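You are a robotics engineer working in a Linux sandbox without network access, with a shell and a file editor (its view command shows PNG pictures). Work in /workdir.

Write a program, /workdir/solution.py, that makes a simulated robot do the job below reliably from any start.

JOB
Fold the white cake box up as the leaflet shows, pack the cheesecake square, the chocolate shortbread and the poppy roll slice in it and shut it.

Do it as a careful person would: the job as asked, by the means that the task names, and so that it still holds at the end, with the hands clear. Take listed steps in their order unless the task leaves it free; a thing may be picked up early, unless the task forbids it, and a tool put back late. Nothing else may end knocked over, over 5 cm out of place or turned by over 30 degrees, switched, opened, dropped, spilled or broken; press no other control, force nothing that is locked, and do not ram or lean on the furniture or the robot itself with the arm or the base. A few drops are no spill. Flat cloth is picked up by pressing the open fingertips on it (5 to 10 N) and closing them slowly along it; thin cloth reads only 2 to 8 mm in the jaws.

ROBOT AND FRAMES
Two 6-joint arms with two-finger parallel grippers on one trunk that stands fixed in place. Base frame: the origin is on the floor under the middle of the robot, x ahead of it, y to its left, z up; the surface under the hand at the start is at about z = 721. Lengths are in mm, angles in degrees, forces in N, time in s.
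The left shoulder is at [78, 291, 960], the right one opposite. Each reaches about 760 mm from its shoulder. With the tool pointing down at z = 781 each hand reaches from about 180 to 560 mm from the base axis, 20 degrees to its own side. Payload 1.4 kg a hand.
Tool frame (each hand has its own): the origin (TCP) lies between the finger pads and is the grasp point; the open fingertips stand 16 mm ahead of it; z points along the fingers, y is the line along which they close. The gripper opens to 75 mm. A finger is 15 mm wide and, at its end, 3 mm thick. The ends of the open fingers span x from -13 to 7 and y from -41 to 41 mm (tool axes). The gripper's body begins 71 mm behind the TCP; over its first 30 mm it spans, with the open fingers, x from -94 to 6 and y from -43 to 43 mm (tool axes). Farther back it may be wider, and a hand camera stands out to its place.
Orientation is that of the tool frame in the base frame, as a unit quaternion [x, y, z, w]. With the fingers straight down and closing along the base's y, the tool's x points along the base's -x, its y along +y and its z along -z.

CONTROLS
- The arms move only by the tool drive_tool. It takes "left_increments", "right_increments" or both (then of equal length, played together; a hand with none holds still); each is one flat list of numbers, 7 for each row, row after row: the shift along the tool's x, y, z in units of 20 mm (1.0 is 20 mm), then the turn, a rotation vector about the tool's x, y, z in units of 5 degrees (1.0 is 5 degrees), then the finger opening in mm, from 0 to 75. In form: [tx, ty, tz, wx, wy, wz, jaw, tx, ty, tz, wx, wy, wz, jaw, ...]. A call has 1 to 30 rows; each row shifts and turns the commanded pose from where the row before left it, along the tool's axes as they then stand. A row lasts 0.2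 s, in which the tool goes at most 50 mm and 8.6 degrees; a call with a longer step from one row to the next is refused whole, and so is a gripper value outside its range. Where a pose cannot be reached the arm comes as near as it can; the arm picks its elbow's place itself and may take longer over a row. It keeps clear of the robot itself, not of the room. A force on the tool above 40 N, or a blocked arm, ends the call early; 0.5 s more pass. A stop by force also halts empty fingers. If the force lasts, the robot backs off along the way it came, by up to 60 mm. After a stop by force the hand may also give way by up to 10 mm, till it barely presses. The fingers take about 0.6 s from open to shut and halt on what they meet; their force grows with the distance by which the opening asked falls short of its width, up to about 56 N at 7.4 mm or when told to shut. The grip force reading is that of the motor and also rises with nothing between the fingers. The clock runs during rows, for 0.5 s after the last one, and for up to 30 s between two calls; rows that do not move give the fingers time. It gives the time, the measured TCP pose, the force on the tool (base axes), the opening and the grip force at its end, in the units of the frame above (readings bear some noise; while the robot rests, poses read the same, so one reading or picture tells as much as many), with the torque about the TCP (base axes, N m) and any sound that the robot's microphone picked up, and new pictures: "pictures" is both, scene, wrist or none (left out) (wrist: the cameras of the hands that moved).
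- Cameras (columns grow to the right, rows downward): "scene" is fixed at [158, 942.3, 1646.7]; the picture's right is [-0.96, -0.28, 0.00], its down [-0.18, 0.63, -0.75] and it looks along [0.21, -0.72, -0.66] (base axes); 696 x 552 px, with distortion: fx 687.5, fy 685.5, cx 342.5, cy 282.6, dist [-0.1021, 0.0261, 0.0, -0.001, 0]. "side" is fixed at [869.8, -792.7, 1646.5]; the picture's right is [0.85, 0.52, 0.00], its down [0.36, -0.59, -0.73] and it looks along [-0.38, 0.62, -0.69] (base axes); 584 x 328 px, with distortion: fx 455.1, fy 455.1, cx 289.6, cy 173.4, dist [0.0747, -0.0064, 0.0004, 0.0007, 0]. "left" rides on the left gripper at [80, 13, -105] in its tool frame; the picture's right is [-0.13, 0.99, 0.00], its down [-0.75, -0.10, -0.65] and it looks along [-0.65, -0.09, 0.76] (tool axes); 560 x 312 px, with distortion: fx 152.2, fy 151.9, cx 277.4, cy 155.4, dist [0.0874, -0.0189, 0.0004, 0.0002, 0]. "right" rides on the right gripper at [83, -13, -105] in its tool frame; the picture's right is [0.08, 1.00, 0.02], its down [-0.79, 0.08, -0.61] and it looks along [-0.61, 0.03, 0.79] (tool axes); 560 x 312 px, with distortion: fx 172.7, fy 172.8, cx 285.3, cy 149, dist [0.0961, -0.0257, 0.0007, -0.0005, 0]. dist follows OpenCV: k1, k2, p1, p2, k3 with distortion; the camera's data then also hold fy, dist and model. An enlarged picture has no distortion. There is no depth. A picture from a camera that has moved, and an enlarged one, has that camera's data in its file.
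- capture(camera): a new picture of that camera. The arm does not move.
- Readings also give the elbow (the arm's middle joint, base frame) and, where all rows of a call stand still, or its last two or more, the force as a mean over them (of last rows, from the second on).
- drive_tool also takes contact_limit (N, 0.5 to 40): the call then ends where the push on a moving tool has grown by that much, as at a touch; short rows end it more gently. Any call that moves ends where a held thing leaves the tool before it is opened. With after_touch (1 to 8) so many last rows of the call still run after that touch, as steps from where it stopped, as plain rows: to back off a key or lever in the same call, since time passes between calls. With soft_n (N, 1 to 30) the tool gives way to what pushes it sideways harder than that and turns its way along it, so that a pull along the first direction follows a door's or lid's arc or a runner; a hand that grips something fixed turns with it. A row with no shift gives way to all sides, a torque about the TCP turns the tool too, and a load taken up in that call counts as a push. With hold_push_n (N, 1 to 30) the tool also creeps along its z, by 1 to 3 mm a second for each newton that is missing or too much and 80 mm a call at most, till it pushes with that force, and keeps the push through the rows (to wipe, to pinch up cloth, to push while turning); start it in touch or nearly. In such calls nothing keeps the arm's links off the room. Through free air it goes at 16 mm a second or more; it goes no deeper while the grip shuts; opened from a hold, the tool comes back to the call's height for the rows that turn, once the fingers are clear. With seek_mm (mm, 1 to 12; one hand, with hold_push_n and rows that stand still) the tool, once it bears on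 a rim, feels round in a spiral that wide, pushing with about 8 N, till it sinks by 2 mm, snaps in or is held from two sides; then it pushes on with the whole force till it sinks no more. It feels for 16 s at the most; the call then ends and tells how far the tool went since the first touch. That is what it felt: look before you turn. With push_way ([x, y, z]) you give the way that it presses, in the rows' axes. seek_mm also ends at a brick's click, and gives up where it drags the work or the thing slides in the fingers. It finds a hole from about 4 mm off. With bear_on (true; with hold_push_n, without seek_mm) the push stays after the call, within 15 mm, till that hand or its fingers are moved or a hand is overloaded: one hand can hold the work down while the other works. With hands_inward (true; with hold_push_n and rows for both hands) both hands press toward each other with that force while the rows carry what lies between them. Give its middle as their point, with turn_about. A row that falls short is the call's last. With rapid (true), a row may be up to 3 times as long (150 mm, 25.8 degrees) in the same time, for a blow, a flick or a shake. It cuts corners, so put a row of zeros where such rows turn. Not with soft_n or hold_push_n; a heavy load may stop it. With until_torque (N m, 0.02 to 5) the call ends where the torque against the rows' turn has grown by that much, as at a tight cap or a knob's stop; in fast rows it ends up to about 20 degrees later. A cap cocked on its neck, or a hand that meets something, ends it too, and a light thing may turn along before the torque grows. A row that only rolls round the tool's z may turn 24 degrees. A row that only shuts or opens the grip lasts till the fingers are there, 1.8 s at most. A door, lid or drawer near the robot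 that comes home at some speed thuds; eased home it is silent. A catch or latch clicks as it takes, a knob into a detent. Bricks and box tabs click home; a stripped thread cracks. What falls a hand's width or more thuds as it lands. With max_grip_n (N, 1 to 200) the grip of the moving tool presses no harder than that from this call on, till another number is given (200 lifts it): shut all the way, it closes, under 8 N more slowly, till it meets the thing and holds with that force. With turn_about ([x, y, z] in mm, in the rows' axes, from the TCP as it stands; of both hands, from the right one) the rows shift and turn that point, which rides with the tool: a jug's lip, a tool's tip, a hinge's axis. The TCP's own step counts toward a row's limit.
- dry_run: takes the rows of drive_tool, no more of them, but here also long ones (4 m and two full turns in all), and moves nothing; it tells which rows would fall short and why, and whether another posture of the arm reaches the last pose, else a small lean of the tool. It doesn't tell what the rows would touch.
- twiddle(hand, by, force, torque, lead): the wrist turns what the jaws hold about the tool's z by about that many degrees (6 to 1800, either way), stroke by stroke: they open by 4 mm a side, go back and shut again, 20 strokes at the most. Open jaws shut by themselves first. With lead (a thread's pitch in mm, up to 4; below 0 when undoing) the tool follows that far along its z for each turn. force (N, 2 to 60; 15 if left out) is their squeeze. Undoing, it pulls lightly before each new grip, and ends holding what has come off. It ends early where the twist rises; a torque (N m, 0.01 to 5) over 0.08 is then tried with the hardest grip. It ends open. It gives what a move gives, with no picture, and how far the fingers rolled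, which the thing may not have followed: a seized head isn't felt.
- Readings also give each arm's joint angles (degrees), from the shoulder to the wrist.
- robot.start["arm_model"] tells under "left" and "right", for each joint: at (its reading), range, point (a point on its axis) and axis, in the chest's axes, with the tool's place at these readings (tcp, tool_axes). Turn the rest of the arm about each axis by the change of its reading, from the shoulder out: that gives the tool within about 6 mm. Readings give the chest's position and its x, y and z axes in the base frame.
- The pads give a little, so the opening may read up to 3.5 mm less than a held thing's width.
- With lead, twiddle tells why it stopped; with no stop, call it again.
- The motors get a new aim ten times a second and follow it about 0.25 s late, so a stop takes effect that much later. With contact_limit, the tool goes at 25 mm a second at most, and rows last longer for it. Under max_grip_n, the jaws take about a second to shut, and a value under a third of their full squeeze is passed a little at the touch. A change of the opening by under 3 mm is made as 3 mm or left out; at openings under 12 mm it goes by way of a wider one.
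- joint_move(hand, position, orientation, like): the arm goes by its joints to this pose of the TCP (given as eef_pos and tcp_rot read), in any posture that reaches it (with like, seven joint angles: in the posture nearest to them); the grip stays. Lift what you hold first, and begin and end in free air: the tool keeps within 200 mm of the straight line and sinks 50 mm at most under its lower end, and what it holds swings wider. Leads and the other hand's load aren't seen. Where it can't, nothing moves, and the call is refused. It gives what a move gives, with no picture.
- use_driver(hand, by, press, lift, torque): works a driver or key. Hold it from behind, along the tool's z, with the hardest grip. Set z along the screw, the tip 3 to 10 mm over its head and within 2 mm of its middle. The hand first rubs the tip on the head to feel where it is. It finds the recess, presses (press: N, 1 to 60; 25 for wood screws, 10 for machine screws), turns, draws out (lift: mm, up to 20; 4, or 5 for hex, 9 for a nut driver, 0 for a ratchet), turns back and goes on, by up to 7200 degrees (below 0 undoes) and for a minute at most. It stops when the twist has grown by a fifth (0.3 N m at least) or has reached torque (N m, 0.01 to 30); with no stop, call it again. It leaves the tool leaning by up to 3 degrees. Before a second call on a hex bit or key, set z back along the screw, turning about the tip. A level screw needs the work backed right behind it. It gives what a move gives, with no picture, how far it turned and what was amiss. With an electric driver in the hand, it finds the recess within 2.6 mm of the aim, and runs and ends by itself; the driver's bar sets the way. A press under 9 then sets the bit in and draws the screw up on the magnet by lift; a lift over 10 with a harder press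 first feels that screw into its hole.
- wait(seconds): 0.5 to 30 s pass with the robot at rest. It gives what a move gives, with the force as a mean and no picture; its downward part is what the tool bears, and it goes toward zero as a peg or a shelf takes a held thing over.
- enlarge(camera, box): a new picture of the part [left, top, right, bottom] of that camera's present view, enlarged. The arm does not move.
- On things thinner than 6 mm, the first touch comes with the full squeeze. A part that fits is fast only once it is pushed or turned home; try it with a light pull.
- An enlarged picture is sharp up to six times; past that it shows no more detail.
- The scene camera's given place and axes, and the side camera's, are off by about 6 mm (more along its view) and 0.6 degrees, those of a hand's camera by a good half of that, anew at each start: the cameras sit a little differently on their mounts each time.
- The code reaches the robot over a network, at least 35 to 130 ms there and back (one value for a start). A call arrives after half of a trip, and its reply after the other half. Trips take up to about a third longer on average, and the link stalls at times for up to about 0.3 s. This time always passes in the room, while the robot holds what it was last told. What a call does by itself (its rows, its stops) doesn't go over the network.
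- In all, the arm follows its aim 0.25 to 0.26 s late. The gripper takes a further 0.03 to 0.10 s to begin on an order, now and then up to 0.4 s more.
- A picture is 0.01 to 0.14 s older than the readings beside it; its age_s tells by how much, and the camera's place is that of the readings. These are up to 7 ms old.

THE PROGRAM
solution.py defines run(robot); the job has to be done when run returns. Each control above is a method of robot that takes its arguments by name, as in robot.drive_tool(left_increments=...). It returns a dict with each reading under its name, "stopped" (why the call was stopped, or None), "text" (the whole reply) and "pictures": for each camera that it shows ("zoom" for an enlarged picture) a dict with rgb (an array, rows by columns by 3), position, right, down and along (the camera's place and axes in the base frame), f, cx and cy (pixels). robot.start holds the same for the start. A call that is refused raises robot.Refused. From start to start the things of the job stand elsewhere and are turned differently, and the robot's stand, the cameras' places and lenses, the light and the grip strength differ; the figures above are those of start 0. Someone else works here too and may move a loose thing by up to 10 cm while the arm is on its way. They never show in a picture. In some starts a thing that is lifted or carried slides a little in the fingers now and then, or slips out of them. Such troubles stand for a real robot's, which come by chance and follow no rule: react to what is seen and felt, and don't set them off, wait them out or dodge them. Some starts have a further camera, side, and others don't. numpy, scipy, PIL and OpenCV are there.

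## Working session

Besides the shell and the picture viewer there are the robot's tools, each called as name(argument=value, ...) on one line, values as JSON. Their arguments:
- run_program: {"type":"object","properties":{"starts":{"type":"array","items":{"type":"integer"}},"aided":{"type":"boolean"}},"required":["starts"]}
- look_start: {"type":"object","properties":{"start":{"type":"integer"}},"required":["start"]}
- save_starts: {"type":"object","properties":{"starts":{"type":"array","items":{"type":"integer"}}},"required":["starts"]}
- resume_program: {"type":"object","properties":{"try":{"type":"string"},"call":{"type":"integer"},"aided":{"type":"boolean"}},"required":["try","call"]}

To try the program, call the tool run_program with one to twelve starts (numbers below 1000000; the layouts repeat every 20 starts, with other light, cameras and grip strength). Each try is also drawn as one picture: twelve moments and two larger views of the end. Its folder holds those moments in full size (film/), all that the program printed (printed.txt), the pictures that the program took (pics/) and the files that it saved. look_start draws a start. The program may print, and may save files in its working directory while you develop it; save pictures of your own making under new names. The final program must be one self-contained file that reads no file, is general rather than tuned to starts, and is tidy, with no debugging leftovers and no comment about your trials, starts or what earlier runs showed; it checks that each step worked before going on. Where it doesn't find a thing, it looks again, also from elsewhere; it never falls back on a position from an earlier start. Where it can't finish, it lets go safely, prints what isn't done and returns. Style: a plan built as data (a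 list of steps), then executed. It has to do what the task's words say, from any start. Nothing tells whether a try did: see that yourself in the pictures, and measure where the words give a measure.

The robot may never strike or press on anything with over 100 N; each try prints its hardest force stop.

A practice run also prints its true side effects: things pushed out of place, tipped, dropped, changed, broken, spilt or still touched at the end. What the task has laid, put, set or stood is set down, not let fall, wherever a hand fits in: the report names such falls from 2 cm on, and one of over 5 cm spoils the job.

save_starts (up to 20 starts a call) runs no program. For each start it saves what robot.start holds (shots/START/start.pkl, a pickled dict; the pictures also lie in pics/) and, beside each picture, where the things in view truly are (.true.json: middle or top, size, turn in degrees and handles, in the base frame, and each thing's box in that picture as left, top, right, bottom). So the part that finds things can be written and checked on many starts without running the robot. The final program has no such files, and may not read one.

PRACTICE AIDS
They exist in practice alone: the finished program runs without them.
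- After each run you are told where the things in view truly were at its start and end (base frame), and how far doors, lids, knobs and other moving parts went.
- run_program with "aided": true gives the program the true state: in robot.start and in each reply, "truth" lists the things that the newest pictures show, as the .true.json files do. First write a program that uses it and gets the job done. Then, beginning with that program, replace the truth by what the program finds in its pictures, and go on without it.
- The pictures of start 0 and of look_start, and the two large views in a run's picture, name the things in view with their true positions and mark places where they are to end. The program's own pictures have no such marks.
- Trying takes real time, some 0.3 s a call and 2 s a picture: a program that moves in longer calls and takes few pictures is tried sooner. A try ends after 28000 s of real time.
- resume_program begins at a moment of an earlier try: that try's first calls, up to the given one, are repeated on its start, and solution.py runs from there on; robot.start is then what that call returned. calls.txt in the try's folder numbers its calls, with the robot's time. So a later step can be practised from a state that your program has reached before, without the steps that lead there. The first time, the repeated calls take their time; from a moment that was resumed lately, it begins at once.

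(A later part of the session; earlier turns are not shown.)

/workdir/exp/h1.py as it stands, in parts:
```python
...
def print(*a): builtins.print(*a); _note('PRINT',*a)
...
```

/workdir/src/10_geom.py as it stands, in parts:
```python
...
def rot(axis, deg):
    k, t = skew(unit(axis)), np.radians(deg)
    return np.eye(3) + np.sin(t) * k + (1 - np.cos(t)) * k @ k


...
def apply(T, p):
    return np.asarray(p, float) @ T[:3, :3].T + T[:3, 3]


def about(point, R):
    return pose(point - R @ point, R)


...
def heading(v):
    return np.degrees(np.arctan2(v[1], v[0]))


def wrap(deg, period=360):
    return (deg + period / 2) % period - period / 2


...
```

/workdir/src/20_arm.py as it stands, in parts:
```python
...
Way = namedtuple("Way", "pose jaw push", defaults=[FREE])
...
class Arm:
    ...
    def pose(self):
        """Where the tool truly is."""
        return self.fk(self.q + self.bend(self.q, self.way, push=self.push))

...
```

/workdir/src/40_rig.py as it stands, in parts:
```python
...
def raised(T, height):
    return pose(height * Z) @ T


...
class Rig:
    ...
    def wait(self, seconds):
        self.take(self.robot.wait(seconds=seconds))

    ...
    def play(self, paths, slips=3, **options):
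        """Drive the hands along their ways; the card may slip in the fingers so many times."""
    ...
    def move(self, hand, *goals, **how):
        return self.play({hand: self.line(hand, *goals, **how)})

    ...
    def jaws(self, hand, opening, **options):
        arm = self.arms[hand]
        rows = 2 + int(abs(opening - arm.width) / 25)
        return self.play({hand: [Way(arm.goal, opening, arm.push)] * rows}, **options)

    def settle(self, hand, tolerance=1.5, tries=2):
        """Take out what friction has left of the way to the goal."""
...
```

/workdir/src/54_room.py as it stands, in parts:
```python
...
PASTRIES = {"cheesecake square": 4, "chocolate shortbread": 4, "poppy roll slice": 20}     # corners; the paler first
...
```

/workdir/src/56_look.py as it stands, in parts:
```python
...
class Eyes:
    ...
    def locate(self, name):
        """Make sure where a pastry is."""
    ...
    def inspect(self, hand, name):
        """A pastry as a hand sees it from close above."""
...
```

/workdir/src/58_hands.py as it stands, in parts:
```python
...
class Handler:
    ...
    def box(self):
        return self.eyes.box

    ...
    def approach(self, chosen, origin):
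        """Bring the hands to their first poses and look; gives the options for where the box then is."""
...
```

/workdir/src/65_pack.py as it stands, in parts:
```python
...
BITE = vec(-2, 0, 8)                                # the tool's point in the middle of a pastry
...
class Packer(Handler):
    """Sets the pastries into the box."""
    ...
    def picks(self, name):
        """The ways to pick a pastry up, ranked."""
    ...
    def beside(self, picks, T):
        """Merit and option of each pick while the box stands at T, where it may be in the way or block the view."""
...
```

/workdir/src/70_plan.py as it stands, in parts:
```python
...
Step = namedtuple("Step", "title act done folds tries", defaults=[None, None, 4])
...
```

```bash
cd /workdir && cat src/60_fold.py
```

```text
# ---------------------------------------------------------------- folding

PRESS = 22.                                         # newtons that pin the card down
CREASE_TIME = 5.                                    # seconds for a held fold to take its set
CURLED = dict.fromkeys(family("front wall"), 68)    # the front wall, rolled but not caught
UPRIGHT = {"back wall": 90, "lid": 12}              # the open lid, pushed up by a finger
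LENGTHWISE = list(product((180, 0), (0, -15, 15, -30, 30)))     # azimuths and pitches with the jaws along the box


def rest_after(angle):
    """The angle to which a crease springs back."""
    return max(0., .64 * (angle - 13))


def shut_to(angle):
    """The box in its own frame, with the back wall upright and the lid at an angle."""
    return FLAT.folded({"back wall": 90, "lid": angle})


def lengthwise(ways, jaw):
    """Options for the lists of ways that a function gives for an azimuth and a pitch."""
    for detail in LENGTHWISE:
        poses = [way.pose for part in ways(*detail) for way in part]
        yield from (Option(hand, poses, jaw, detail) for hand in HANDS)


class Folder(Handler):
    """The moves that fold the box. Each gives the folds that it expects to have made."""

    def across(self, name, stances, jaw, pitches, makeshifts=()):
        """Bring a hand over a crease that lies on the table, with its jaws across it.

        Gives the hand, the crease's frame, the tool's turn in it, and the outer fingertip by the opening."""
        options = [Option(hand, [H @ placed(p, rot(-Y, tilt) @ R) for p, tilt in stances], jaw, (along, way, pitch),
                          PLENTY if pitch in pitches else SCANT + 2.5)
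                   for pitch, along, way in product((*pitches, *makeshifts), (0, .3, -.3, .55, -.55, .75, -.75), (1, -1))
                   for H, R in [self.edge_frame(name, along, way, pitch)] for hand in HANDS]
        (hand, _, _, (along, way, pitch), _), = self.prepare(self.clear(options, 0, family(name) + ["lid"]))
        return hand, *self.edge_frame(name, along, way, pitch), lambda jaw: vec(HEEL * np.sign(pitch), way * jaw / 2, 16)

    def prise(self, name):
        """Lift a lying panel: one fingertip pins the card down, the other pad rolls the edge up."""
        rig, length = self.rig, width_of(name)
        roll = 24 if self.box.folds[name] < 4 else 40
        hand, H, R, finger = self.across(name, (((length - 28, 0, 68), -5), ((length - 28, 0, 2), -5),
                                                ((length - 42, 0, 25), roll)), 75, (20, 15, 27), [10])
        arm, fold = rig.arms[hand], self.box.folds[name]
        reach, height = length * cosd(fold), length * sind(fold)

        def stance(point, tilt, at):
            return H @ placed(point, rot(-Y, tilt) @ R, at)

        outer, inner, inward = finger(75), finger(-75), -H[:3, 0]
        rig.move(hand, stance([reach + 9, 0, 12], -5, outer))
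        rig.move(hand, stance([reach + 9, 0, -2], -5, outer), step=5)
        goal = reach - 3
        for _ in range(4):
            T = stance([goal, 0, -2], -5, outer)
            rig.move(hand, T, step=3, push=wrench(T, (outer, inward - Z)))
            short = apply(inv(H) @ arm.pose, outer)[0] - (reach - 2)
            if short < 0:
                break
            goal -= short + 2
        T = stance(apply(inv(H) @ arm.pose, outer) * [1, 1, 0] - 2 * Z, -1.2, outer)
        rig.move(hand, T, swing=2, push=wrench(T, (outer, -3 * Z)))
        rig.move(hand, raised(T, -1.5), push=wrench(T, (outer, -PRESS / 3 * Z), (inner, -PRESS * 2 / 3 * Z)))
        rig.jaws(hand, 68.5)
        pin = apply(inv(H) @ arm.pose, finger(-arm.width)) * [1, 1, 0] - 2 * Z
        behind, ways, top = arm.width - reach, [], fold
        for angle in np.arange(fold + 4, 100, 4):
            edge = vec(behind + length * cosd(angle), length * sind(angle))
            width = np.sqrt(edge @ edge - height ** 2)
            tilt = heading(edge) - heading((width, height))
            if tilt <= roll:
                T, top = stance(pin, tilt - 1.2, finger(-width)), angle
                squeeze = min(3.3 + .8 * len(ways), 6)
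                ways.append(Way(T, min(68.5, width - squeeze), wrench(T, (finger(-width), -PRESS * Z))))
        rig.play({hand: ways})
        rig.wait(2)
        caught = arm.grip > 2
        T = stance(pin * [1, 1, 0], 5, finger(-75))
        rig.play({hand: ways[::-2] + rig.line(hand, T, jaw=75, after=ways[0])})
        rig.move(hand, raised(T, 8), raised(T, 65))
        return {name: rest_after(top) if caught else fold}

    def stand(self, name, angle):
        """Gather a half-raised panel into the jaws and crease it well past upright."""
        rig, heel = self.rig, vec(HEEL, 0, 16)
        wide = min(75, WALL * cosd(self.box.folds[name]) + 30)
        hand, H, R, _ = self.across(name, (((.36 * wide, 0, 77), 0), ((.36 * wide, 0, 6), 0), ((0, 0, 26), angle - 90)),
                                    wide, (20, 14, 27, 9))

        def astride(width, height):
            return H @ placed([.36 * width, 0, height], R, heel)

        rig.move(hand, astride(wide, 15), astride(wide, 4))
        rig.play({hand: [Way(astride(w, 4), w) for w in (*np.linspace(wide, 0, 12), 0, 0)]})
        T = H @ about(np.zeros(3), rot(-Y, angle - 90)) @ inv(H) @ astride(
            0, max(3, apply(inv(H) @ rig.arms[hand].pose, heel)[2]))
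        rig.move(hand, T, swing=4, push=wrench(T, (TIP, -3 * Z)))
        rig.wait(2)
        rig.move(hand, astride(0, 5))
        rig.play({hand: [Way(astride(w, 6), w) for w in (15, 30, 45)]})
        rig.move(hand, astride(45, 75))
        return {name: rest_after(angle - 4)}

    def overfold(self, name, force, angle):
        """Pin the card with one finger and press a standing panel far over with the other; it springs back upright."""
        rig, length = self.rig, width_of(name)
        pin = -min(71 - length * cosd(self.box.folds[name]), length + 7) * X
        reach = -pin[0] - 20
        hand, H, R, finger = self.across(name, ((pin + [45, 0, 77], 0), (pin + [38, 0, 2], 0), (pin + [17, 0, 13], 39)),
                                         75, (0, 12, -12, 24, -24))

        def on(bend):
            return reach * vec(cosd(bend), 0, sind(bend))

        def spanning(tip, pinning, bending=0.):
            width = min(np.linalg.norm(tip - pin), 75)
            T = H @ placed(pin - Z, rot(-Y, heading((tip - pin)[::2])) @ R, finger(-width))
            return Way(T, width, wrench(T, (finger(-width), -pinning * Z), (finger(width), -bending * Z)))

        level = pin + [75, 0, 4]
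        over = [spanning(level, 12), spanning(pin + [67, 0, 27], 12), spanning(on(112), 12, 1),
                spanning(on(128), 12, 3), spanning(on(143), 9, 7)]
        T = H @ placed(on(angle), rot(-Y, 33) @ R, finger(14))
        rig.move(hand, *(H @ placed(pin + offset, R) for offset in ([45, 0, 30], [38, 0, 12])), step=12)
        rig.follow(hand, spanning(level, 0), spanning(level, 6), over[0], *over, step=6)
        rig.follow(hand, Way(T, 14, wrench(T, (finger(14), -force * Z))), step=2)
        rig.wait(CREASE_TIME)
        last = spanning(pin + [74, 0, 12], 0)
        rig.follow(hand, *over[:0:-1], last, step=6)
        rig.move(hand, raised(last.pose, 8), raised(last.pose, 72))
        return {**dict.fromkeys(family(name), -9), name: rest_after(angle - 1)}

    def pinches(self, name, grasps, legs, flip):
        """Ways to hold a panel by its faces while the box goes through some legs of shapes.

        A grasp is a point of the panel and the direction in which the fingers point there.
        With a lead, the closing jaws gather the panel into a later shape of the first leg."""
        frames = [shape.frame(name) for leg in legs for shape in leg]
        for lead, (point, direction), hand in product((0, 2, 4), grasps, HANDS):
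            z = vec(cosd(direction), sind(direction), 0)
            arc = [F @ placed([*point, 0], np.c_[np.cross(flip * Z, z), flip * Z, z]) for F in frames[lead:]]
            first = placed(legs[0][0].at(name, *point), arc[0][:3, :3], (0, -flip * min(12, 4 * lead), 16))
            yield Option(hand, [backed(first, 55), first, *arc], 56, (len(legs[0]) - lead, direction, flip, lead))

    def ear(self, name):
        """Pinch an ear and bend it far in, while the other hand holds the box down."""
        rig, (g, end) = self.rig, np.sign(PANELS[name].hinge[:2])
        keen, legs, point = g * end, self.box.legs({name: 160}, {name: 96}), (121 * g, 131 * end)
        work, hold = self.prepare(
            (option for flip, leans in ((keen, (0, 15, -12)), (-keen, (15, 6, 25)))
             for option in self.pinches(name, [(point, 90 + 90 * g + keen * lean) for lean in leans], legs, flip)),
            [*self.holds(product((0, -45 * g), (-60, -115, -180) if end > 0 else (50, -220, -290))),
             *self.handles(["front wall"] * int(end < 0), [0], 0)])
        hand, (_, first, *arc), _, (farthest, *_), _ = work
        take, leave = (self.seize, self.release) if "front wall" in hold.detail else (self.hold, self.let_go)
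        take(hold)
        rig.move(hand, first, step=12)
        rig.follow(hand, *[Way(arc[0], 0)] * 3)
        rig.move(hand, *arc[1:farthest], swing=7)
        rig.wait(CREASE_TIME)
        rig.move(hand, *arc[farthest:], swing=7)
        rig.jaws(hand, 36)
        rig.move(hand, backed(arc[-1], 55))
        leave(hold)
        return {name: 90}

    def front(self):
        """Raise the front wall, roll the inner wall over the ears and squeeze its tabs home."""
        rig = self.rig

        def bent(*angles):
            return FLAT.folded(dict(zip(family("front wall"), angles)))

        def ways(azimuth, pitch):
            def way(point, tilt, width, up=0.):
                at = (HEEL * np.sign(pitch), cosd(azimuth) * width / 2, 16 - up)
                return Way(self.box.T @ placed(point, rot(-X, tilt) @ downward(azimuth, pitch), at), width)

            def rolled(top, inner, height, clear):
                shape = bent(90, top, inner)
                point = shape.at("inner wall", 0, 183, -1)
                span = shape.at("front wall", 0, 89.6 + height, -1 - clear) - point
                return way(point, np.clip(-heading(span[1:]), 0, 38), np.linalg.norm(span))

            under = [way([0, 210, z], 40, 0) for z in (60, 12, 2)]
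            up = [way(bent(*a).at("inner wall", 0, 194, -4), 40, 0, 15) for a in ((5, 2, 2), (15, 7, 7), (30, 10, 10))]
            up += [way(bent(*a).at("inner wall", 0, 182, -3), 40, width) for a, width in (((56, 8, 8), 30), ((80, 7, 7), 56))]
            return under, up, [rolled(*knot) for knot in ((40, 13, 44, 4), (75, 13, 34, 4), (92, 28, 24, 3), (92, 55, 20, 2))]

        work, hold = self.prepare(lengthwise(ways, 30),
                                  self.handles(("near side", "far side"), (3, -2), 35, (0, .45, -.45, .8, -.8)))
        hand, (under, up, roll) = work.hand, ways(*work.detail)
        _, _, leaning, upright, lifted = hold.poses
        down = wrench(leaning, (TIP, -15 * Z))
        self.seize(hold)
        rig.follow(hand, *under, step=20)
        rig.move(hold.hand, lifted, step=10)
        rig.follow(hand, up[0])
        rig.follow(hold.hand, Way(leaning, 0))
        rig.move(hold.hand, leaning, push=down)
        rig.follow(hand, *up[1:])
        rig.move(hold.hand, upright, push=down)
        rig.follow(hand, *roll, step=5, swing=3)
        self.latch(hand, downward(*work.detail), HEEL * np.sign(work.detail[1]))
        self.release(hold)
        if "click" not in rig.heard:
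            return CURLED
        self.eyes.believe(self.box.folded(LATCHED))

    def latch(self, hand, R, corner):
        """Squeeze the tabs along the base, slide them into their slots and press on the wall till they click."""
        rig, arm = self.rig, self.rig.arms[hand]

        def at(y, height):
            return self.box.T @ placed([0, y, height], R, (corner, 0, 16))

        def astride(height, width, jaw=None):
            return Way(at(90.5 - width / 2, height), width if jaw is None else jaw)

        def press(T, force):
            rig.move(hand, T, push=wrench(T, (TIP, -force * Z)))
            rig.move(hand, T)

        rig.heard = ""
        for height, rise in ((12, 6), (8, 12), (5, 18)):
            rig.follow(hand, astride(height, 22))
            rig.follow(hand, astride(height + rise / 2, 12), *[astride(height + rise, 7, 0)] * 3)
            doubled = arm.width < 8.5
            if doubled:
                rig.jaws(hand, 0, max_grip_n=9)
                press(astride(5, 7).pose, 15)
            ridge = apply(inv(self.box.T) @ arm.pose, TIP)[1] - 1.5
            rig.play({hand: [astride(8, 22)] * 3}, max_grip_n=200)
            if doubled and "click" not in rig.heard:
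                rig.follow(hand, astride(WALL + 14, 22), *[Way(at(ridge, WALL + z), 0) for z in (14, 14, 5)], step=14)
                rig.settle(hand, 1)
                rig.move(hand, at(ridge, WALL - 2))
                press(at(ridge, WALL), PRESS)
                rig.follow(hand, Way(at(ridge, WALL + 14), 0), *[astride(WALL + 14, 22)] * 2)
            if "click" in rig.heard:
                break
        rig.move(hand, astride(75, 22).pose)

    def leaning(self, azimuth, pitch, point, tilt, force=(0, 0, 0)):
        """The shut fingertips at a point of the box, with the hand leaning toward the box's back."""
        T = self.box.T @ placed(point, rot(X, tilt) @ downward(azimuth, pitch), (HEEL * np.sign(pitch), 0, 16))
        return Way(T, 0, wrench(T, (TIP, self.box.T[:3, :3] @ force)))

    def under_lid(self, reach, *detail):
        """Ways that take the fingertips under the lid, and ways that push it upright."""
        return ([self.leaning(*detail, [0, -reach - y, z], 45) for y, z in ((62, 85), (42, 11), (0, 7))],
                [self.leaning(*detail, FLAT.folded({"back wall": a, "lid": 12}).at("lid", 0, -reach, -4),
                              np.clip(95 - a, 20, 45)) for a in range(10, 91, 10)])

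    def tippers(self, lean):
        return self.handles(["front wall"], (0, lean), 42)

    def hoist(self, hand, hold, under, up):
        """Tip the box so that a finger gets under the lid, and push lid and back wall upright."""
        rig, (_, _, level, tipped, _) = self.rig, hold.poses
        self.seize(hold)
        rig.follow(hand, under[1], step=20)
        rig.move(hold.hand, tipped, swing=3)
        rig.follow(hand, under[2], up[0], step=15)
        rig.move(hold.hand, level, swing=3, push=wrench(level, (TIP, -6 * Z)))
        rig.follow(hand, *up[1:], step=20)
        rig.wait(CREASE_TIME)
        self.eyes.look(UPRIGHT)
        if self.box.folds["back wall"] < 70:
            raise Failure("the lid has not come up")

    def raise_back(self):
        """Crease the back wall by standing it up with the lid; then lay the lid back to work on it."""
        rig = self.rig

        def ways(*detail):
            down = [self.leaning(*detail, FLAT.folded({"back wall": a}).at("lid", 0, -333, -4), np.clip(95 - a, 20, 45))
                    for a in (85, 70, 55, 40, 25)]
            onto = [self.leaning(*detail, [0, y, z], 20) for y, z in ((-375, 125), (-350, 200), (-240, 170), (-240, 2))]
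            return *self.under_lid(333, *detail), down + onto

        work, hold = self.prepare(lengthwise(ways, 0), self.tippers(12), shapes=self.box.legs(UPRIGHT)[0])
        (under, up, down), (_, _, level, _, lifted) = ways(*work.detail), hold.poses
        self.hoist(work.hand, hold, under, up)
        rig.follow(work.hand, *down, step=20)
        rig.move(hold.hand, lifted, step=10)
        rig.wait(CREASE_TIME)
        rig.move(hold.hand, level, step=10)
        self.let_go(work)
        self.release(hold)
        return {"back wall": 0, "lid": 0}

    def shut(self):
        """One hand brings the lid over; the other bends the flap in behind the front wall."""
        rig = self.rig

        def pushing(*detail):
            over = [self.leaning(*detail, shut_to(lid).at("lid", 0, -141.6 - s, -1), tilt,
                                 90 / s * vec(0, cosd(lid), -sind(lid)))
                    for lid, s, tilt in ((22, 130, 22), (34, 110, 27), (46, 90, 33), (56, 78, 39), (68, 70, 44))]
            brace = [self.leaning(*detail, [0, y, z], 44) for y, z in ((-35, 98), (-108, 70), (-105, 40), (-92, 40))]
            return *self.under_lid(293, *detail), over, brace

        def blocking(*detail):
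            return [[self.leaning(*detail, [0, y, z], -52) for y, z in ((145, 70), (110, 22), (94, 22))]]

        def tucking(azimuth, pitch):
            def astride(lid, ahead, below, lift=0, force=0):
                back = shut_to(lid).at("lid", 0, -282, -1)
                span = shut_to(lid).at("lid", 0, -313.6) + [0, ahead, -below] - back
                width = np.linalg.norm(span)
                T = self.box.T @ placed(back + lift * Z, rot(X, heading(span[1:])) @ downward(azimuth, pitch),
                                        (HEEL * np.sign(pitch), cosd(azimuth) * width / 2, 16))
                return Way(T, width, wrench(T, (TIP, -force * self.box.T[:3, 1])))

            return ([astride(*knot) for knot in ((66, 42, 22, 50), (66, 42, 22), (69, 25, 22))],
                    [astride(*knot) for knot in ((69, -3, 22, 0, 1.5), (78, -4, 21, 0, 1.5), (82, 2, 5), (84, -10, 0), (90, -10, 0))])

        lying = self.box.folds["back wall"] + self.box.folds["lid"] < 18
        work, *holds, block, tuck = self.prepare(lengthwise(pushing, 0), *[self.tippers(19)] * int(lying),
                                                 lengthwise(blocking, 0), lengthwise(tucking, 60),
                                                 shapes=self.box.legs(UPRIGHT)[0])
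        for hold in holds:
            self.hoist(work.hand, hold, *self.under_lid(293, *work.detail))
            self.release(hold)
            self.eyes.look()
        rear, (under, up, over, brace) = work.hand, pushing(*work.detail)
        fore, (against,), (straddle, inward) = block.hand, blocking(*block.detail), tucking(*tuck.detail)
        rig.follow(fore, *against, step=15)
        if not lying:
            rig.follow(rear, *under, *up, step=20)
        rig.follow(rear, *over)
        rig.move(fore, against[1].pose, against[0].pose, raised(against[0].pose, 90), straddle[0].pose)
        self.eyes.believe(self.box.folded({"lid": 67}))
        rig.follow(fore, *straddle)
        rig.follow(rear, *brace)
        for way in inward:
            rig.follow(fore, way, step=5)
        rig.wait(2 * CREASE_TIME)
        self.let_go(tuck)
        rig.move(rear, backed(brace[-1].pose, 70))
        return {"back wall": 89, "lid": 91, "flap": 88}

    def is_shut(self):
        """Whether the lid's front edge is down at the rim, where the bent flap can only hang inside."""
        _, ahead, height = apply(inv(self.box.T), self.box.at("flap", 0, -313.6))
        return ahead > 60 and height < WALL + 9 and self.box.folds["flap"] > 50
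```

```bash
cd /workdir && cat src/65_pack.py src/70_plan.py src/56_look.py
```

```text
# ---------------------------------------------------------------- packing

SOFT_GRIP = 3.5                                     # newtons that leave no dent
BITE = vec(-2, 0, 8)                                # the tool's point in the middle of a pastry
LENS = vec(82, 0, -105)                             # about where a hand's camera sits
CARRY = 88.                                         # the lift that clears the walls
BENCH = vec(330, -130, 0), vec(330, 260, 2000)      # the line along which the box is worked on
ASIDE = 200.                                        # how far from it a pastry is out of the way
SPOTS = (35, -35), (-35, -35), (0, 31), (35, 33), (-35, 33), (0, -35), (35, 0), (-35, 0)


def spacing(spots, taken):
    """How far some spots of the base lie from each other and from those that are taken, up to enough."""
    return min([58, *(np.abs(np.subtract(a, b)).max() for i, a in enumerate(spots) for b in (*spots[:i], *taken))])


def off_bench(points):
    return np.linalg.norm(points - np.clip(points, *BENCH), axis=-1)


def astride_pastry(foot, azimuth, pitch):
    """The tool round a pastry, with the fingertips just clear of what it lies on."""
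    T = placed(foot, downward(azimuth, -pitch), BITE)
    return raised(T, foot[2] + 4 - apply(T, [[6, 0, 16], [-6, 0, 16]])[:, 2].min())


class Packer(Handler):
    """Sets the pastries into the box."""

    def spot_of(self, name):
        return apply(inv(self.box.T), self.eyes.pastries[name].foot)[:2]

    def vacancies(self, inside):
        """The best spots for the other pastries while some lie in the box, and their spacing."""
        taken = [self.spot_of(name) for name in inside]
        return max(((spacing(spots, taken), spots) for spots in combinations(SPOTS, len(PASTRIES) - len(inside))), key=by_merit)

    def inside(self):
        return [name for name in self.eyes.pastries if np.abs(self.spot_of(name)).max() < 60]

    def packed(self, name):
        """Whether a pastry lies in the box and, with those that go in before it, leaves room for the rest."""
        earlier = list(PASTRIES)[:list(PASTRIES).index(name) + 1]
        return name in self.inside() and self.vacancies(set(earlier) & set(self.inside()))[0] > 52

    def picks(self, name):
        """The ways to pick a pastry up, ranked."""
        eyes, pastry = self.eyes, self.eyes.pastries[name]
        eyes.furnish(but=name)
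        picks = self.ranked([Option(hand, [raised(T, CARRY if eyes.aboard(name) else 45), T], 75, (pitch, azimuth))
                             for pitch in (*range(0, 40, 4), *range(40, 56, 2)) for azimuth in range(0, 360, 360 // pastry.corners)
                             for T in [astride_pastry(pastry.foot, pastry.yaw + azimuth, pitch)] for hand in HANDS], np.eye(4), 0)
        eyes.furnish()
        return picks

    def beside(self, picks, T):
        """Merit and option of each pick while the box stands at T, where it may be in the way or block the view."""
        box = self.box.moved(T)
        walls = cKDTree(self.standing(box))
        for merit, pick, (p, r) in picks:
            hidden = (box.sight(apply(pick.poses[0], LENS), apply(pick.poses[1], [BITE]) - 8 * Z) > 0).any()
            room = (walls.query(p, distance_upper_bound=80)[0] - r).min()
            yield min(merit + 8, room + 3, 5 if hidden else 15) - pick.detail[0] / 50, pick

    def pair(self, picks, puts, origin, T, least):
        """The best merit with the box at T, and a way to pick up and one to put down that differ little."""
        puts = self.ranked(puts, T @ inv(origin), SCANT)
        return max([(least, None)] + [
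            (min(merit, worth + 8) - abs(pick.detail[0] - put.detail[0]) / 12
             - max(0, -3 * pick.poses[0][:3, 1] @ put.poses[0][:3, 1]), [pick, put])
            for merit, pick in self.beside(picks, T) for worth, put, _ in puts if put.hand == pick.hand], key=by_merit)

    def pack(self, name):
        """Set a pastry down on a free spot of the base, with the box moved to suit."""
        eyes, width = self.eyes, self.eyes.locate(name).width
        origin, others = self.box.T, set(self.inside()) - {name}
        spot = self.vacancies(others)[1][0]
        closing = max((90, 0), key=lambda angle: min(
            min(110 - np.abs(finger).max(), spacing([finger], [self.spot_of(other) for other in others]))
            for finger in spot + 36 * np.outer((1, -1), (cosd(angle), sind(angle)))))
        puts = self.clear((Option(hand, [raised(T, CARRY), raised(T, 25), T], width + 11, (pitch, azimuth))
                           for pitch in range(0, 41, 4) for azimuth in heading(origin[:3, 0]) + closing + vec(90, -90)
                           for T in [astride_pastry(self.box.at("base", *spot, CARD / 2), azimuth, pitch)]
                           for hand in HANDS), 2)
        pick, put = self.arrange(partial(self.pair, self.picks(name), list(puts), origin), 0 if eyes.aboard(name) else 3)
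        note("pack", pick.hand, pick.detail, put.detail[0], spot, closing)
        self.approach([pick], self.box.T)
        self.transfer(name, pick, self.box.T @ inv(origin) @ put.poses[-1], self.box.at("base", *spot, CARD / 2))

    def put_aside(self):
        """Take the pastry that is most in the way of the folding to a free spot farther off."""
        eyes, room = self.eyes, self.rig.room
        loose = [name for name in eyes.pastries if not eyes.aboard(name) and off_bench(eyes.pastries[name].foot) < ASIDE]
        if not loose:
            return
        name = min(loose, key=lambda name: off_bench(eyes.pastries[name].foot))
        foot, spots = eyes.locate(name).foot, GROUND[::5, ::5].reshape(-1, 3) + (room.table + 1) * Z
        spots = spots[(off_bench(spots) > ASIDE + 15) & (room.depth[cells(spots)] > 60) & (spots[:, 0] > 240)
                      & (room.from_things(spots) > 55) & (self.rig.clutter.query(spots)[0] > 60)]
        options = []
        for spot, (merit, pick) in product(sorted(spots, key=lambda spot: np.linalg.norm(spot - foot))[:80],
                                           sorted(self.beside(self.picks(name), self.box.T), key=by_merit)[:-13:-1]):
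            shoulder = self.rig.arms[pick.hand].foot
            down = pose(spot, rot(Z, heading(spot - shoulder) - heading(foot - shoulder))) @ pose(-foot) @ pick.poses[1]
            way = [raised(blend(pick.poses[1], down, s), CARRY) for s in np.linspace(0, 1, 5)]
            options += [pick._replace(poses=[*pick.poses, *way, down], detail=tuple(spot))] * int(merit > SCANT)
        for _, option, _ in self.ranked(options, np.eye(4), 0)[:1]:
            note("aside", name, option.hand, np.array(option.detail))
            self.approach([option], self.box.T)
            self.transfer(name, option, option.poses[-1], vec(*option.detail))

    def transfer(self, name, pick, down, foot):
        """Take a pastry gently from where the hand now sees it, and let go of it at a pose."""
        rig, eyes, hand, arm = self.rig, self.eyes, pick.hand, self.rig.arms[pick.hand]
        planned, seen = pick.poses[1], eyes.inspect(hand, name)
        centre, over = apply(planned, BITE), raised(down, CARRY)
        askew = wrap(seen.yaw - heading(planned[:3, 1]), 90) if seen.corners == 4 else 0
        if np.linalg.norm((seen.foot - centre)[:2]) > 14 or abs(askew) > 14:
            raise Failure(f"the {name} has moved")
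        T = pose((seen.foot - centre) * [1, 1, 0]) @ about(centre, rot(Z, askew)) @ planned
        lifted = max((raised(blend(T, down, s), CARRY) for s in np.arange(0, .4, .06)), key=lambda U: min(arm.spare([U]), 5))
        way_up, place = [raised(T, 15), raised(T, 42), lifted], self.box.T

        def holding():
            return abs(arm.width - seen.width) < 12

        def bring(*poses, **pace):
            if not holding():
                raise Failure(f"the {name} is not in the fingers")
            rig.play({hand: rig.line(hand, *poses, **pace)}, slips=0)

        for goal in (raised(T, 28), T):
            rig.move(hand, goal, step=10)
            rig.settle(hand)
        rig.play({hand: [Way(T, 0)] * 8}, slips=0, max_grip_n=SOFT_GRIP)
        try:
            bring(*way_up, over, step=14, swing=4)
            rig.settle(hand)
            eyes.watch_box()
            if (apart(place, self.box.T) > vec(9, 4)).any():
                raise Failure("the box has moved")
            bring(raised(down, 12), down, step=8)
        except Failure:
            if holding():
                bring(raised(arm.goal, lifted[2, 3] - arm.goal[2, 3]), *way_up[::-1], T, step=14, swing=4)
            raise
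        eyes.pastries[name] = seen._replace(foot=foot, yaw=heading(down[:3, 1]))
        eyes.furnish()
        rig.jaws(hand, seen.width + 11, max_grip_n=200)
        rig.move(hand, raised(down, 25), over)
        eyes.locate(name)


# ---------------------------------------------------------------- the plan

# A step acts till it is done; where there is no test, the act checks itself. It may make some folds.
Step = namedtuple("Step", "title act done folds tries", defaults=[None, None, 4])


def make_plan(rig, eyes):
    """The job as a list of stages, each a list of steps that build on each other."""
    folder, packer = Folder(rig, eyes), Packer(rig, eyes)

    def bent(name, least):
        return lambda: eyes.box.folds[name] >= least

    def stood(name, angle):
        return [Step(f"prise the {name} off the table", partial(folder.prise, name), bent(name, 24), {name: 30}, 9),
                Step(f"stand the {name} up", partial(folder.stand, name, angle), bent(name, 59), {name: 65})]

    def squared(name, force, angle):
        return [*stood(name, 127), Step(f"crease the {name} square", partial(folder.overfold, name, force, angle),
                                        bent(name, rest_after(angle) - 5), {name: 85}, 5)]

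    def ears(end):
        return [Step(f"turn the {name} in", partial(folder.ear, name), bent(name, 83), {name: 80})
                for name in (f"far {end} ear", f"near {end} ear")]

    return [[Step("find the blank", eyes.survey)],
            squared("far side", 14, 150),
            squared("near side", 14, 150),
            [*ears("front"), Step("roll the front wall over the ears", folder.front, bent("inner wall", 80), CURLED)],
            ears("back"),
            [Step("raise the back wall and the lid", folder.raise_back, None, {"back wall": 40, "lid": 10}, 5)],
            [*squared("far wing", 22, 160), *squared("near wing", 22, 160), *stood("flap", 122),
             *(Step(f"pack the {name}", partial(packer.pack, name), partial(packer.packed, name), None, 10) for name in PASTRIES)],
            [Step("shut the lid", folder.shut, folder.is_shut, {"back wall": 25, "lid": 25, "flap": 70}, 6)]]


def recover(step, failure, rig, eyes):
    """After a mishap: make room if it was lacking, let go, and take stock, from elsewhere if need be."""
    if isinstance(failure, Crowded):
        with suppress(Failure):
            Packer(rig, eyes).put_aside()
    else:
        rig.shunned += rig.chosen
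    rig.retreat()
    if eyes.palettes:
        try:
            eyes.look(step.folds)
        except Failure:
            eyes.look(step.folds, elsewhere=True)


def carry_out(stage, rig, eyes):
    """Work at the first step that is not done till all are."""
    tried, passed, rig.shunned = [], [], []
    while step := next((s for s in stage if not (s.done() if s.done else s in passed)), None):
        if tried.count(step) == step.tries:
            raise Failure(f"{step.tries} tries to {step.title} have failed")
        tried.append(step)
        note("STEP", step.title)
        try:
            eyes.look(step.act())
            passed.append(step)
        except Failure as failure:
            print(f"Trouble on trying to {step.title}: {failure}")
            recover(step, failure, rig, eyes)


def run(robot):
    rig = Rig(robot)
    eyes = Eyes(rig)
    plan = make_plan(rig, eyes)
    try:
        while plan:
            carry_out(plan[0], rig, eyes)
            plan.pop(0)
        print("The box is folded, packed and shut.")
    except Failure as failure:
        left = [step.title for stage in plan for step in stage if not (eyes.box and step.done and step.done())]
        print(f"Stopped, since {failure}. Not done: " + "; ".join(left))
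    for hand in HANDS:
        with suppress(Failure):
            rig.park(hand)


# ---------------------------------------------------------------- looking

class Eyes:
    """Keeps track of the box and of what stands round it."""

    def __init__(self, rig):
        self.rig, self.box, self.heights, self.pastries = rig, None, None, {}
        self.palettes, self.scene = {}, None        # what the survey tells about the cameras

    def snap(self, camera):
        picture = self.rig.robot.capture(camera=camera)["pictures"][camera]
        view = View(picture, self.rig.room.table, self.rig.arms.get(camera), self.palettes.get(camera))
        if camera == "scene" and self.scene is not None:
            view.T = view.given = self.scene
        return view

    def aboard(self, name):
        """Whether a pastry lies on the card."""
        return name in self.pastries and (self.box.sight(self.pastries[name].foot + 12 * Z,
                                                         self.pastries[name].foot[None] - 5 * Z) > 0).any()

    def believe(self, box):
        for name in filter(self.aboard, PASTRIES):
            pastry, shift = self.pastries[name], box.T @ inv(self.box.T)
            self.pastries[name] = pastry._replace(foot=apply(shift, pastry.foot), yaw=pastry.yaw + heading(shift[:3, 0]))
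        self.box, self.rig.clutter = box, cKDTree(box.cloud())

    def overview(self):
        """Pictures of the whole table from both hands."""
        rig, views = self.rig, []
        for hand in sorted(HANDS, key=lambda h: rig.arms[h].side * rig.arms[h].goal[1, 3]):
            arm = rig.arms[hand]
            rig.park(rig.other(hand))
            rig.travel(hand, placed([290, 70 * arm.side, rig.room.table + 215], downward(180, 8)), 75)
            views.append(self.snap(hand))
            rig.park(hand)
            views.append(self.snap(hand))
        return views

    def chart(self, views, blank):
        """Map the table and find the pastries in pictures that all show the flat blank at one place."""
        shares = [support([view], blank)[0] for view in views if len(view.match(blank, 2).points) > 60]
        if len(shares) < 4 or sorted(shares)[1] < .35:
            raise Failure("the flat blank is not seen lying still")
        self.pastries = {}
        self.believe(blank)
        table = blank.T[2, 3] - CARD / 2
        depth, self.heights = chart_room(views, table, footprint(blank.cloud()))
        self.rig.room = Room(table, depth)
        self.seek(views, PASTRIES)

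    def seek(self, views, names):
        """Search the table for some pastries."""
        room = self.rig.room
        where = (room.depth > 0) & (around(370 * X) < 560) & (cv2.erode(np.float32(self.heights), disc(5)) < TALL)
        for name in set(self.pastries) - set(names):
            where &= around(self.pastries[name].foot) > 42
        bulky = cv2.dilate(cv2.erode(np.uint8(self.heights > 55), disc(6)), disc(9))
        for name, pastry in find_pastries(views, room.table, where, names).items():
            note("found", name, pastry.foot)
            self.pastries[name] = pastry
            self.heights = np.minimum(self.heights, np.where(around(pastry.foot) < np.where(bulky, 46, 100), 1, TALL))
        self.furnish()

    def furnish(self, but=None):
        """Tell the arms what stands on the table."""
        heights, room = np.float32(self.heights), self.rig.room
        for pastry in (self.pastries[name] for name in self.pastries if name != but and not self.aboard(name)):
            outline = np.transpose(cells(prism(pastry)[:pastry.corners])[::-1])
            heights = cv2.fillPoly(heights.copy(), [np.int32(outline)], pastry.height + 6)
        self.rig.room = Room(room.table, room.depth, heights)

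    def stances(self, view, count):
        """Postures from which pictures of the blank tell most about the errors of a view's arm."""
        rig, arm, random = self.rig, view.arm, np.random.default_rng(1)
        probe, choices = copy(view), []
        outline = apply(self.box.T, EDGES.point[EDGES.cut])
        for _ in range(3000):
            tip = self.box.at("base", *random.uniform([-140, -350, 65], [140, 200, 170]))
            T = placed(tip, turn(random.uniform(-.65, .65, 3) * [1, 1, 0]) @ downward(random.uniform(0, 360)))
            q, spare = arm.ik(T)
            if spare < 12 or len(choices) >= 12 * count:
                continue
            probe.posture, probe.T = (q, 0., FREE), T @ probe.mount
            pixels, seen = probe.project(outline)
            if np.mean(seen & (pixels[:, 1] < probe.c[1] + 10)) > .4 and (rig.gaps(arm.name, q, 75) > (45, 25, 45)).all():
                sway = probe.sway()
                sway = np.r_[sway[:3] - skew(tip) @ sway[3:], 300 * sway[3:]]
                choices.append((T, q, np.c_[sway, np.eye(6)[:, :3], np.r_[np.cross(Z, tip), 300 * Z] / 57]))
        doubt, chosen = np.diag(np.r_[Arm.SPREAD, 5, 5, 5, .5] ** 2), []
        for _ in range(min(count, len(choices))):
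            gains = [np.linalg.det(np.eye(6) + J @ doubt @ J.T) for _, _, J in choices]
            chosen.append(choices.pop(int(np.argmax(gains))))
            J = chosen[-1][2]
            doubt = np.linalg.inv(np.linalg.inv(doubt) + J.T @ J)
        while chosen:
            yield chosen.pop(int(np.argmin([np.abs(q - arm.q).sum() for _, q, _ in chosen])))[0]

    def survey(self):
        """Find the flat blank, and learn the errors of arms and cameras from its known outline."""
        rig, arms = self.rig, list(self.rig.arms.values())
        first = {camera: self.snap(camera) for camera in rig.robot.start["pictures"]}
        views = [*first.values(), *self.overview()]
        self.chart(views, find_blank(views, arms, rig.room.table))
        for hand in HANDS:
            for T in self.stances(first[hand], 10):
                if rig.route(hand, T) is not None:
                    rig.travel(hand, T)
                    views.append(self.snap(hand))
            rig.park(hand)
        self.chart(views, fit(views, self.box, {}, (12, 8, 5, 3, 2, 2), arms)[0])
        self.scene = first["scene"].T
        self.palettes = {"scene": first["scene"].palette, **{
            arm.name: np.median([view.palette for view in views if view.arm is arm], 0) for arm in arms}}

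    def watch_box(self, expected=None, elsewhere=False):
        """See how the box lies and is folded; gives the views."""
        views = self.overview() if elsewhere else [self.snap(hand) for hand in HANDS]
        views.append(self.snap("scene"))
        box = track(views, self.box, expected or {})
        share, count = support(views, box)
        note("share", share * 100, count)
        if share < .38 or count < 40:
            raise Failure("the box is not to be made out")
        self.believe(box)
        return views

    def look(self, expected=None, elsewhere=False):
        """Watch the box, and follow the pastries that have left their places."""
        views = self.watch_box(expected, elsewhere)
        gone = [name for name in PASTRIES if name not in self.pastries or presence(views, self.box, self.pastries[name]) < -.5]
        if gone:
            note("gone", gone)
            self.seek(views, gone)
        return views

    def locate(self, name):
        """Make sure where a pastry is."""
        for elsewhere in (False, True):
            views = self.look(elsewhere=elsewhere)
            if name in self.pastries and presence(views, self.box, self.pastries[name]) > .4:
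                return self.pastries[name]
            self.pastries.pop(name, None)
        raise Failure(f"the {name} is not to be seen")

    def inspect(self, hand, name):
        """A pastry as a hand sees it from close above."""
        known, view = self.pastries[name], self.snap(hand)
        guesses = [known._replace(foot=known.foot + [x, y, 0], yaw=known.yaw + yaw)
                   for x, y, yaw in product((0, -20, 20), (0, -20, 20), (0, -25, 25) if known.corners == 4 else (0,))]
        pastry, share = max((fit_pastry([view], guess, (10, 10, 12 if known.corners == 4 else .01, 2, 1.5)) for guess in guesses),
                            key=lambda f: f[1] - np.linalg.norm(f[0].foot - known.foot) / 300)
        note("inspect", share * 100, pastry.foot - known.foot, pastry.yaw - known.yaw, pastry.width)
        if share < .4 or presence([view], self.box, pastry) < -.3:
            del self.pastries[name]
            raise Failure(f"the {name} has moved")
        self.pastries[name] = pastry
        return pastry
```

```bash
cd /workdir && cat exp/dbg.py exp/h1.py ed.py mall.py
```

```text
import pickle,time,traceback
np.set_printoptions(precision=1,suppress=True,linewidth=200,legacy='1.25')
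LOG=open('log.txt','w')
import builtins
def note(*a): builtins.print(*[np.round(x,1) if isinstance(x,float) else x for x in a],file=LOG,flush=True)
SH={'left side':'sF','right side':'sN','left front ear':'feF','right front ear':'feN','left back ear':'beF','right back ear':'beN','front wall':'fw','wall top':'wt','inner wall':'iw','back wall':'bw','lid':'lid','left lid wing':'wF','right lid wing':'wN','lid flap':'fl'}
def myname(n): return n.replace('left','far').replace('right','near').replace('lid ','')
AB={myname(k):v for k,v in SH.items()}
LAST={}; TRUE={'box':Box(np.eye(4))}
def soak(r):
    b=TRUE['box']; T=b.T; f=dict(b.folds)
    for t in r.get('truth') or []:
        if t['name']=='white cake box': T=pose(t['centre'],rot(Z,t['yaw']-180)); TRUE['tilt']=t['tilt']
        elif t['name'][15:] in SH and 'now' in t: f[myname(t['name'][15:])]=t['now']
        elif 'box' not in t['name']: TRUE[t['name']]=t
    b=Box(T,f)
    for t in r.get('truth') or []:
        if t['name']=='white cake box lid' and not any(u['name'].endswith('back wall') for u in r['truth']):
            a=np.arange(0,100,1.); b=b.folded({'back wall':a[np.argmin([np.linalg.norm(b.folded({'back wall':x}).at('lid',0,-227.6)-t['centre']) for x in a])]})
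    TRUE['box']=b
LAST2={}
def tstr(full=False,L=LAST):
    b=TRUE['box']; s=''
    for k,v in [('box',"[%.0f,%.0f,%.0f]y%.0ft%s"%(*b.T[:3,3],heading(b.T[:3,0]),TRUE.get('tilt')))]+[(AB[n],'=%d'%round(b.folds[n])) for n in AB]+[(n[:4],'[%.0f,%.0f,%.0f]'%tuple(p) if abs(p).max()<90 else '=0') for n in PASTRIES if n in TRUE for p in [apply(inv(b.T),TRUE[n]['centre'])]]:
        if L.get(k,'=0')!=v or (full and v!='=0'): s+=k+v+' '
        L[k]=v
    return s
DBG={'on':True,'n':0,'views':[],'looks':[],'eyes':None}
def trace(rig,paths):
    r=rig.reply; o=f"    #{DBG['n']}"; e=DBG['eyes']; Bi=inv(e.box.T) if e and e.box else np.eye(4)
    f=lambda v:'['+' '.join('%.0f'%x for x in v)+']'
    for h in paths:
        a=rig.arms[h]; p=apply(Bi@a.pose,TIP)
        o+=f" {h[0]}{f(p)} e{f(p-apply(Bi@a.goal,TIP))} w{a.width:.1f}"+(f" g{a.grip:.0f}" if a.grip>1 else '')
    ex={k:v for k,v in r.items() if v is not None and not k.startswith(('left_','right_','chest','left joints','right joints')) and k not in('text','time','pictures','truth','arm_model','stops so far') and not MOCK}
    note(o,tstr(L=LAST2) if r.get('truth') else '',str(ex).replace('out of reach, approached as far as the arm can','OOR')[:130] if ex else '')
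class Counted:
    def __init__(s,robot): s.r=robot; s.start=robot.start; s.Refused=robot.Refused; soak(s.start)
    def __getattr__(s,k):
        def f(**a): DBG['n']+=1; r=getattr(s.r,k)(**a); soak(r); return r
        return f
_vi=View.__init__
def _init(s,picture,table,arm=None,palette=None):
    _vi(s,picture,table,arm,palette); s.id=len(DBG['views']); b=TRUE['box']
    p=dict(picture); p['rgb']=cv2.imencode('.png',np.asarray(p['rgb']))[1]
    DBG['views'].append((p,table,arm and (arm.name,arm.q,arm.way,arm.push),b.T,b.folds,DBG['n']))
View.__init__=_init
def xyw(b): return np.r_[b.T[:3,3],heading(b.T[:3,0])]
def dump(rig,eyes,**more):
    S={k:v for k,v in rig.robot.start.items() if k!='pictures'}
    pickle.dump(dict(start=S,views=DBG['views'],looks=DBG['looks'],errors={h:a.errors for h,a in rig.arms.items()},table=rig.room.table,
        box=eyes.box and (eyes.box.T,eyes.box.folds),true={k:v for k,v in TRUE.items() if k!='box'},**more),open('d.pkl','wb'))
MOCK=[]
import os,zlib,base64,builtins
_run,_co,_look,_survey,_note=run,carry_out,Eyes.look,Eyes.survey,note
DBG.update(stage=-1,cks={},G=np.eye(4),on=False)
def print(*a): builtins.print(*a); _note('PRINT',*a)
def note(*a):
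    if a[0]=='share' and a[1]>45 or a[0]=='better' and not MOCK or a[0]=='found' and DBG['stage']==0: return
    if a[0]=='STEP':
        rig,eyes=DBG['rig'],DBG['eyes']
        if a[1]==CFG.get('stop') or DBG['n']>CFG.get('calls',1e9): raise SystemExit
        DBG['on']=any(k in a[1] for k in CFG.get('trace',[]))
        DBG['cks'][DBG['n']]=zlib.compress(pickle.dumps(dict(stage=DBG['stage'],n=DBG['n'],G=DBG['G'],arms={h:x.__dict__ for h,x in rig.arms.items()},
            table=rig.room.table,depth=np.float16(rig.room.depth),box=eyes.box and (eyes.box.T,eyes.box.folds),true=(TRUE['box'].T,TRUE['box'].folds),
            pastries={k:tuple(p) for k,p in eyes.pastries.items()},cams=(eyes.palettes,eyes.scene),heights=eyes.heights)))
        a=('#%d'%DBG['n'],*a[1:],'cpu%d'%time.process_time())
    _note(*a)
def truth_box(): return TRUE['box'].moved(DBG['G']@pose(TRUE['box'].T[:3,3]*[1,1,0],TRUE['box'].T[:3,:3]))
def survey(s):
    _survey(s); t=TRUE['box'].T; DBG['G']=s.box.T@inv(pose(t[:3,3]*[1,1,0],t[:3,:3])); note('cal',xyw(s.box),list(s.pastries))
def look(s,expected=None,**k):
    if MOCK: s.believe(s.box.folded(expected or {})); return []
    before=s.box; views=_look(s,expected,**k); DBG['looks'].append(([v.id for v in views],before.T,before.folds,expected,DBG['n']))
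    o=''
    if s.rig.reply.get('truth'):
        t=truth_box(); o=tstr()
        if CFG.get('true'): s.believe(t)
        else:
            e=(xyw(s.box)-xyw(t))[[0,1,3]]; o+='|'+(str(e) if (abs(e)>[2,2,1.5]).any() else '')+' '.join('%s%+d'%(AB[n],s.box.folds[n]-t.folds[n]) for n in AB if abs(s.box.folds[n]-t.folds[n])>4)
    else: o=str(xyw(s.box)[[0,1,3]].round())+' '.join('%s=%d'%(AB[n],s.box.folds[n]) for n in AB if abs(s.box.folds[n]-before.folds[n])>2)
    if len(o)>1: note('  look#%d'%DBG['n'],o)
    return views
Eyes.survey,Eyes.look=survey,look
def carry_out(stage,rig,eyes):
    DBG.update(rig=rig,eyes=eyes); DBG['stage']+=1
    if CK and DBG['stage']<CK['stage']: return
    if CK and DBG['stage']==CK['stage']:
        for h,x in rig.arms.items(): x.__dict__.update(CK['arms'][h])
        if MOCK:
            for h,x in rig.arms.items(): rig.robot.r.T[h]=x.command
        DBG.update(n=CK['n'],G=CK['G']); rig.room=Room(CK['table'],np.float32(CK['depth'])); eyes.heights=CK['heights']; TRUE['box']=Box(*CK['true'])
        eyes.believe(Box(*CK['box'])); eyes.pastries={k:Pastry(*p) for k,p in CK['pastries'].items()}; eyes.palettes,eyes.scene=CK.get('cams',({0:0},None)); eyes.furnish()
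    return _co(stage,rig,eyes)
def run(robot):
    global CK
    if MOCK and len(MOCK)>1: CK=MOCK[1]
    if MOCK: Eyes.watch_box=lambda s: []; Eyes.locate=lambda s,name: s.pastries[name]; Eyes.inspect=lambda s,hand,name: s.pastries[name]
    CK=CK and pickle.loads(zlib.decompress(base64.b64decode(CK) if isinstance(CK,str) else CK))
    robot=Counted(robot)
    if CK: robot.start=dict(robot.start,pictures={})
    try: _run(robot)
    except SystemExit: pass
    finally: _note('END',DBG['n'],tstr(True),'t%d cpu%d'%(DBG['rig'].reply['time'],time.process_time())); dump(DBG['rig'],DBG['eyes'],cks=DBG['cks'],G=DBG['G'])
def sub(f,a,b,n=1):
    f=P(f); s=open(f).read(); assert a in s,(f,a); assert n==0 or s.count(a)==1,(f,a,s.count(a)); open(f,'w').write(s.replace(a,b))
def cut(f,a,b,new=''):
    f=P(f); s=open(f).read(); i=s.index(a); j=s.index(b,i) if b else len(s); open(f,'w').write(s[:i]+new+s[j:])
def P(f):
    import glob
    return glob.glob(f'/workdir/src/{f}_*.py')[0] if isinstance(f,int) else f
import subprocess,sys,re,os
from concurrent.futures import ThreadPoolExecutor
def one(n):
    os.makedirs(f'/tmp/m{n}',exist_ok=True)
    r=subprocess.run(['python3','/workdir/mock.py',n],cwd=f'/tmp/m{n}',capture_output=True,text=True,env=dict(os.environ,OMP_NUM_THREADS='1',OPENBLAS_NUM_THREADS='1'))
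    o=n+': '; st=''
    for l in open(f'/tmp/m{n}/log.txt'):
        w=l.split()
        if l[0]=='#': st=w[1][:3]+''.join(x[0].upper() for x in w[3:5])
        elif w[0]=='better': b=w[1]
        elif w[0]=='move': o+=f"{st}:{w[1]}>{b} "
        elif w[0]=='merit' and float(w[1])<8: o+=f'{st}={w[1]} '
        elif w[0]=='pack': o+=f'p{w[1][0]}{w[2][1:]}{w[4]} '
        elif w[0]=='aside': o+=' '.join(w)+' '
        elif w[0]=='PRINT' and w[1]=='Trouble': o+=st+'!'+l.split(':')[1].strip()[:25]+' '
    return o+r.stdout.strip().split('\n')[-1]+r.stderr[-300:]
for s in ThreadPoolExecutor(2).map(one,sys.argv[1:] or sorted(os.listdir('/workdir/ck'),key=int)): print(s[:600],flush=True)
```

```bash
cd /workdir && cat > exp/dent.py <<'EOF'
def make_plan(rig, eyes):
    packer=Packer(rig,eyes)
    def squeeze(name,force):
        eyes.locate(name)
        pick=max(packer.beside(packer.picks(name),eyes.box.T),key=by_merit)[1]
        packer.approach([pick],eyes.box.T)
        hand=pick.hand; arm=rig.arms[hand]
        planned, seen = pick.poses[1], eyes.inspect(hand, name)
        centre = apply(planned, BITE)
        askew = wrap(seen.yaw - heading(planned[:3, 1]), 90) if seen.corners == 4 else 0
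        T = pose((seen.foot - centre) * [1, 1, 0]) @ about(centre, rot(Z, askew)) @ planned
        for goal in (raised(T, 28), T):
            rig.move(hand, goal, step=10); rig.settle(hand)
        rig.play({hand: [Way(T, 0)] * 8}, slips=0, max_grip_n=force)
        print(name,force,seen.width,arm.width,arm.grip)
        rig.move(hand,raised(T,30),step=8); rig.wait(3); print(arm.width,arm.grip); rig.move(hand,T,step=8)
        rig.jaws(hand,seen.width+11,max_grip_n=200); rig.move(hand,raised(T,70))
    return [[Step("find the blank", eyes.survey)],[Step("sq "+n,partial(squeeze,n,f),None,None,2) for n,f in zip(PASTRIES,(9,3.5,20))]]
EOF
X=dent ./mk 'calls=400' && echo ok
```

```text
ok
```

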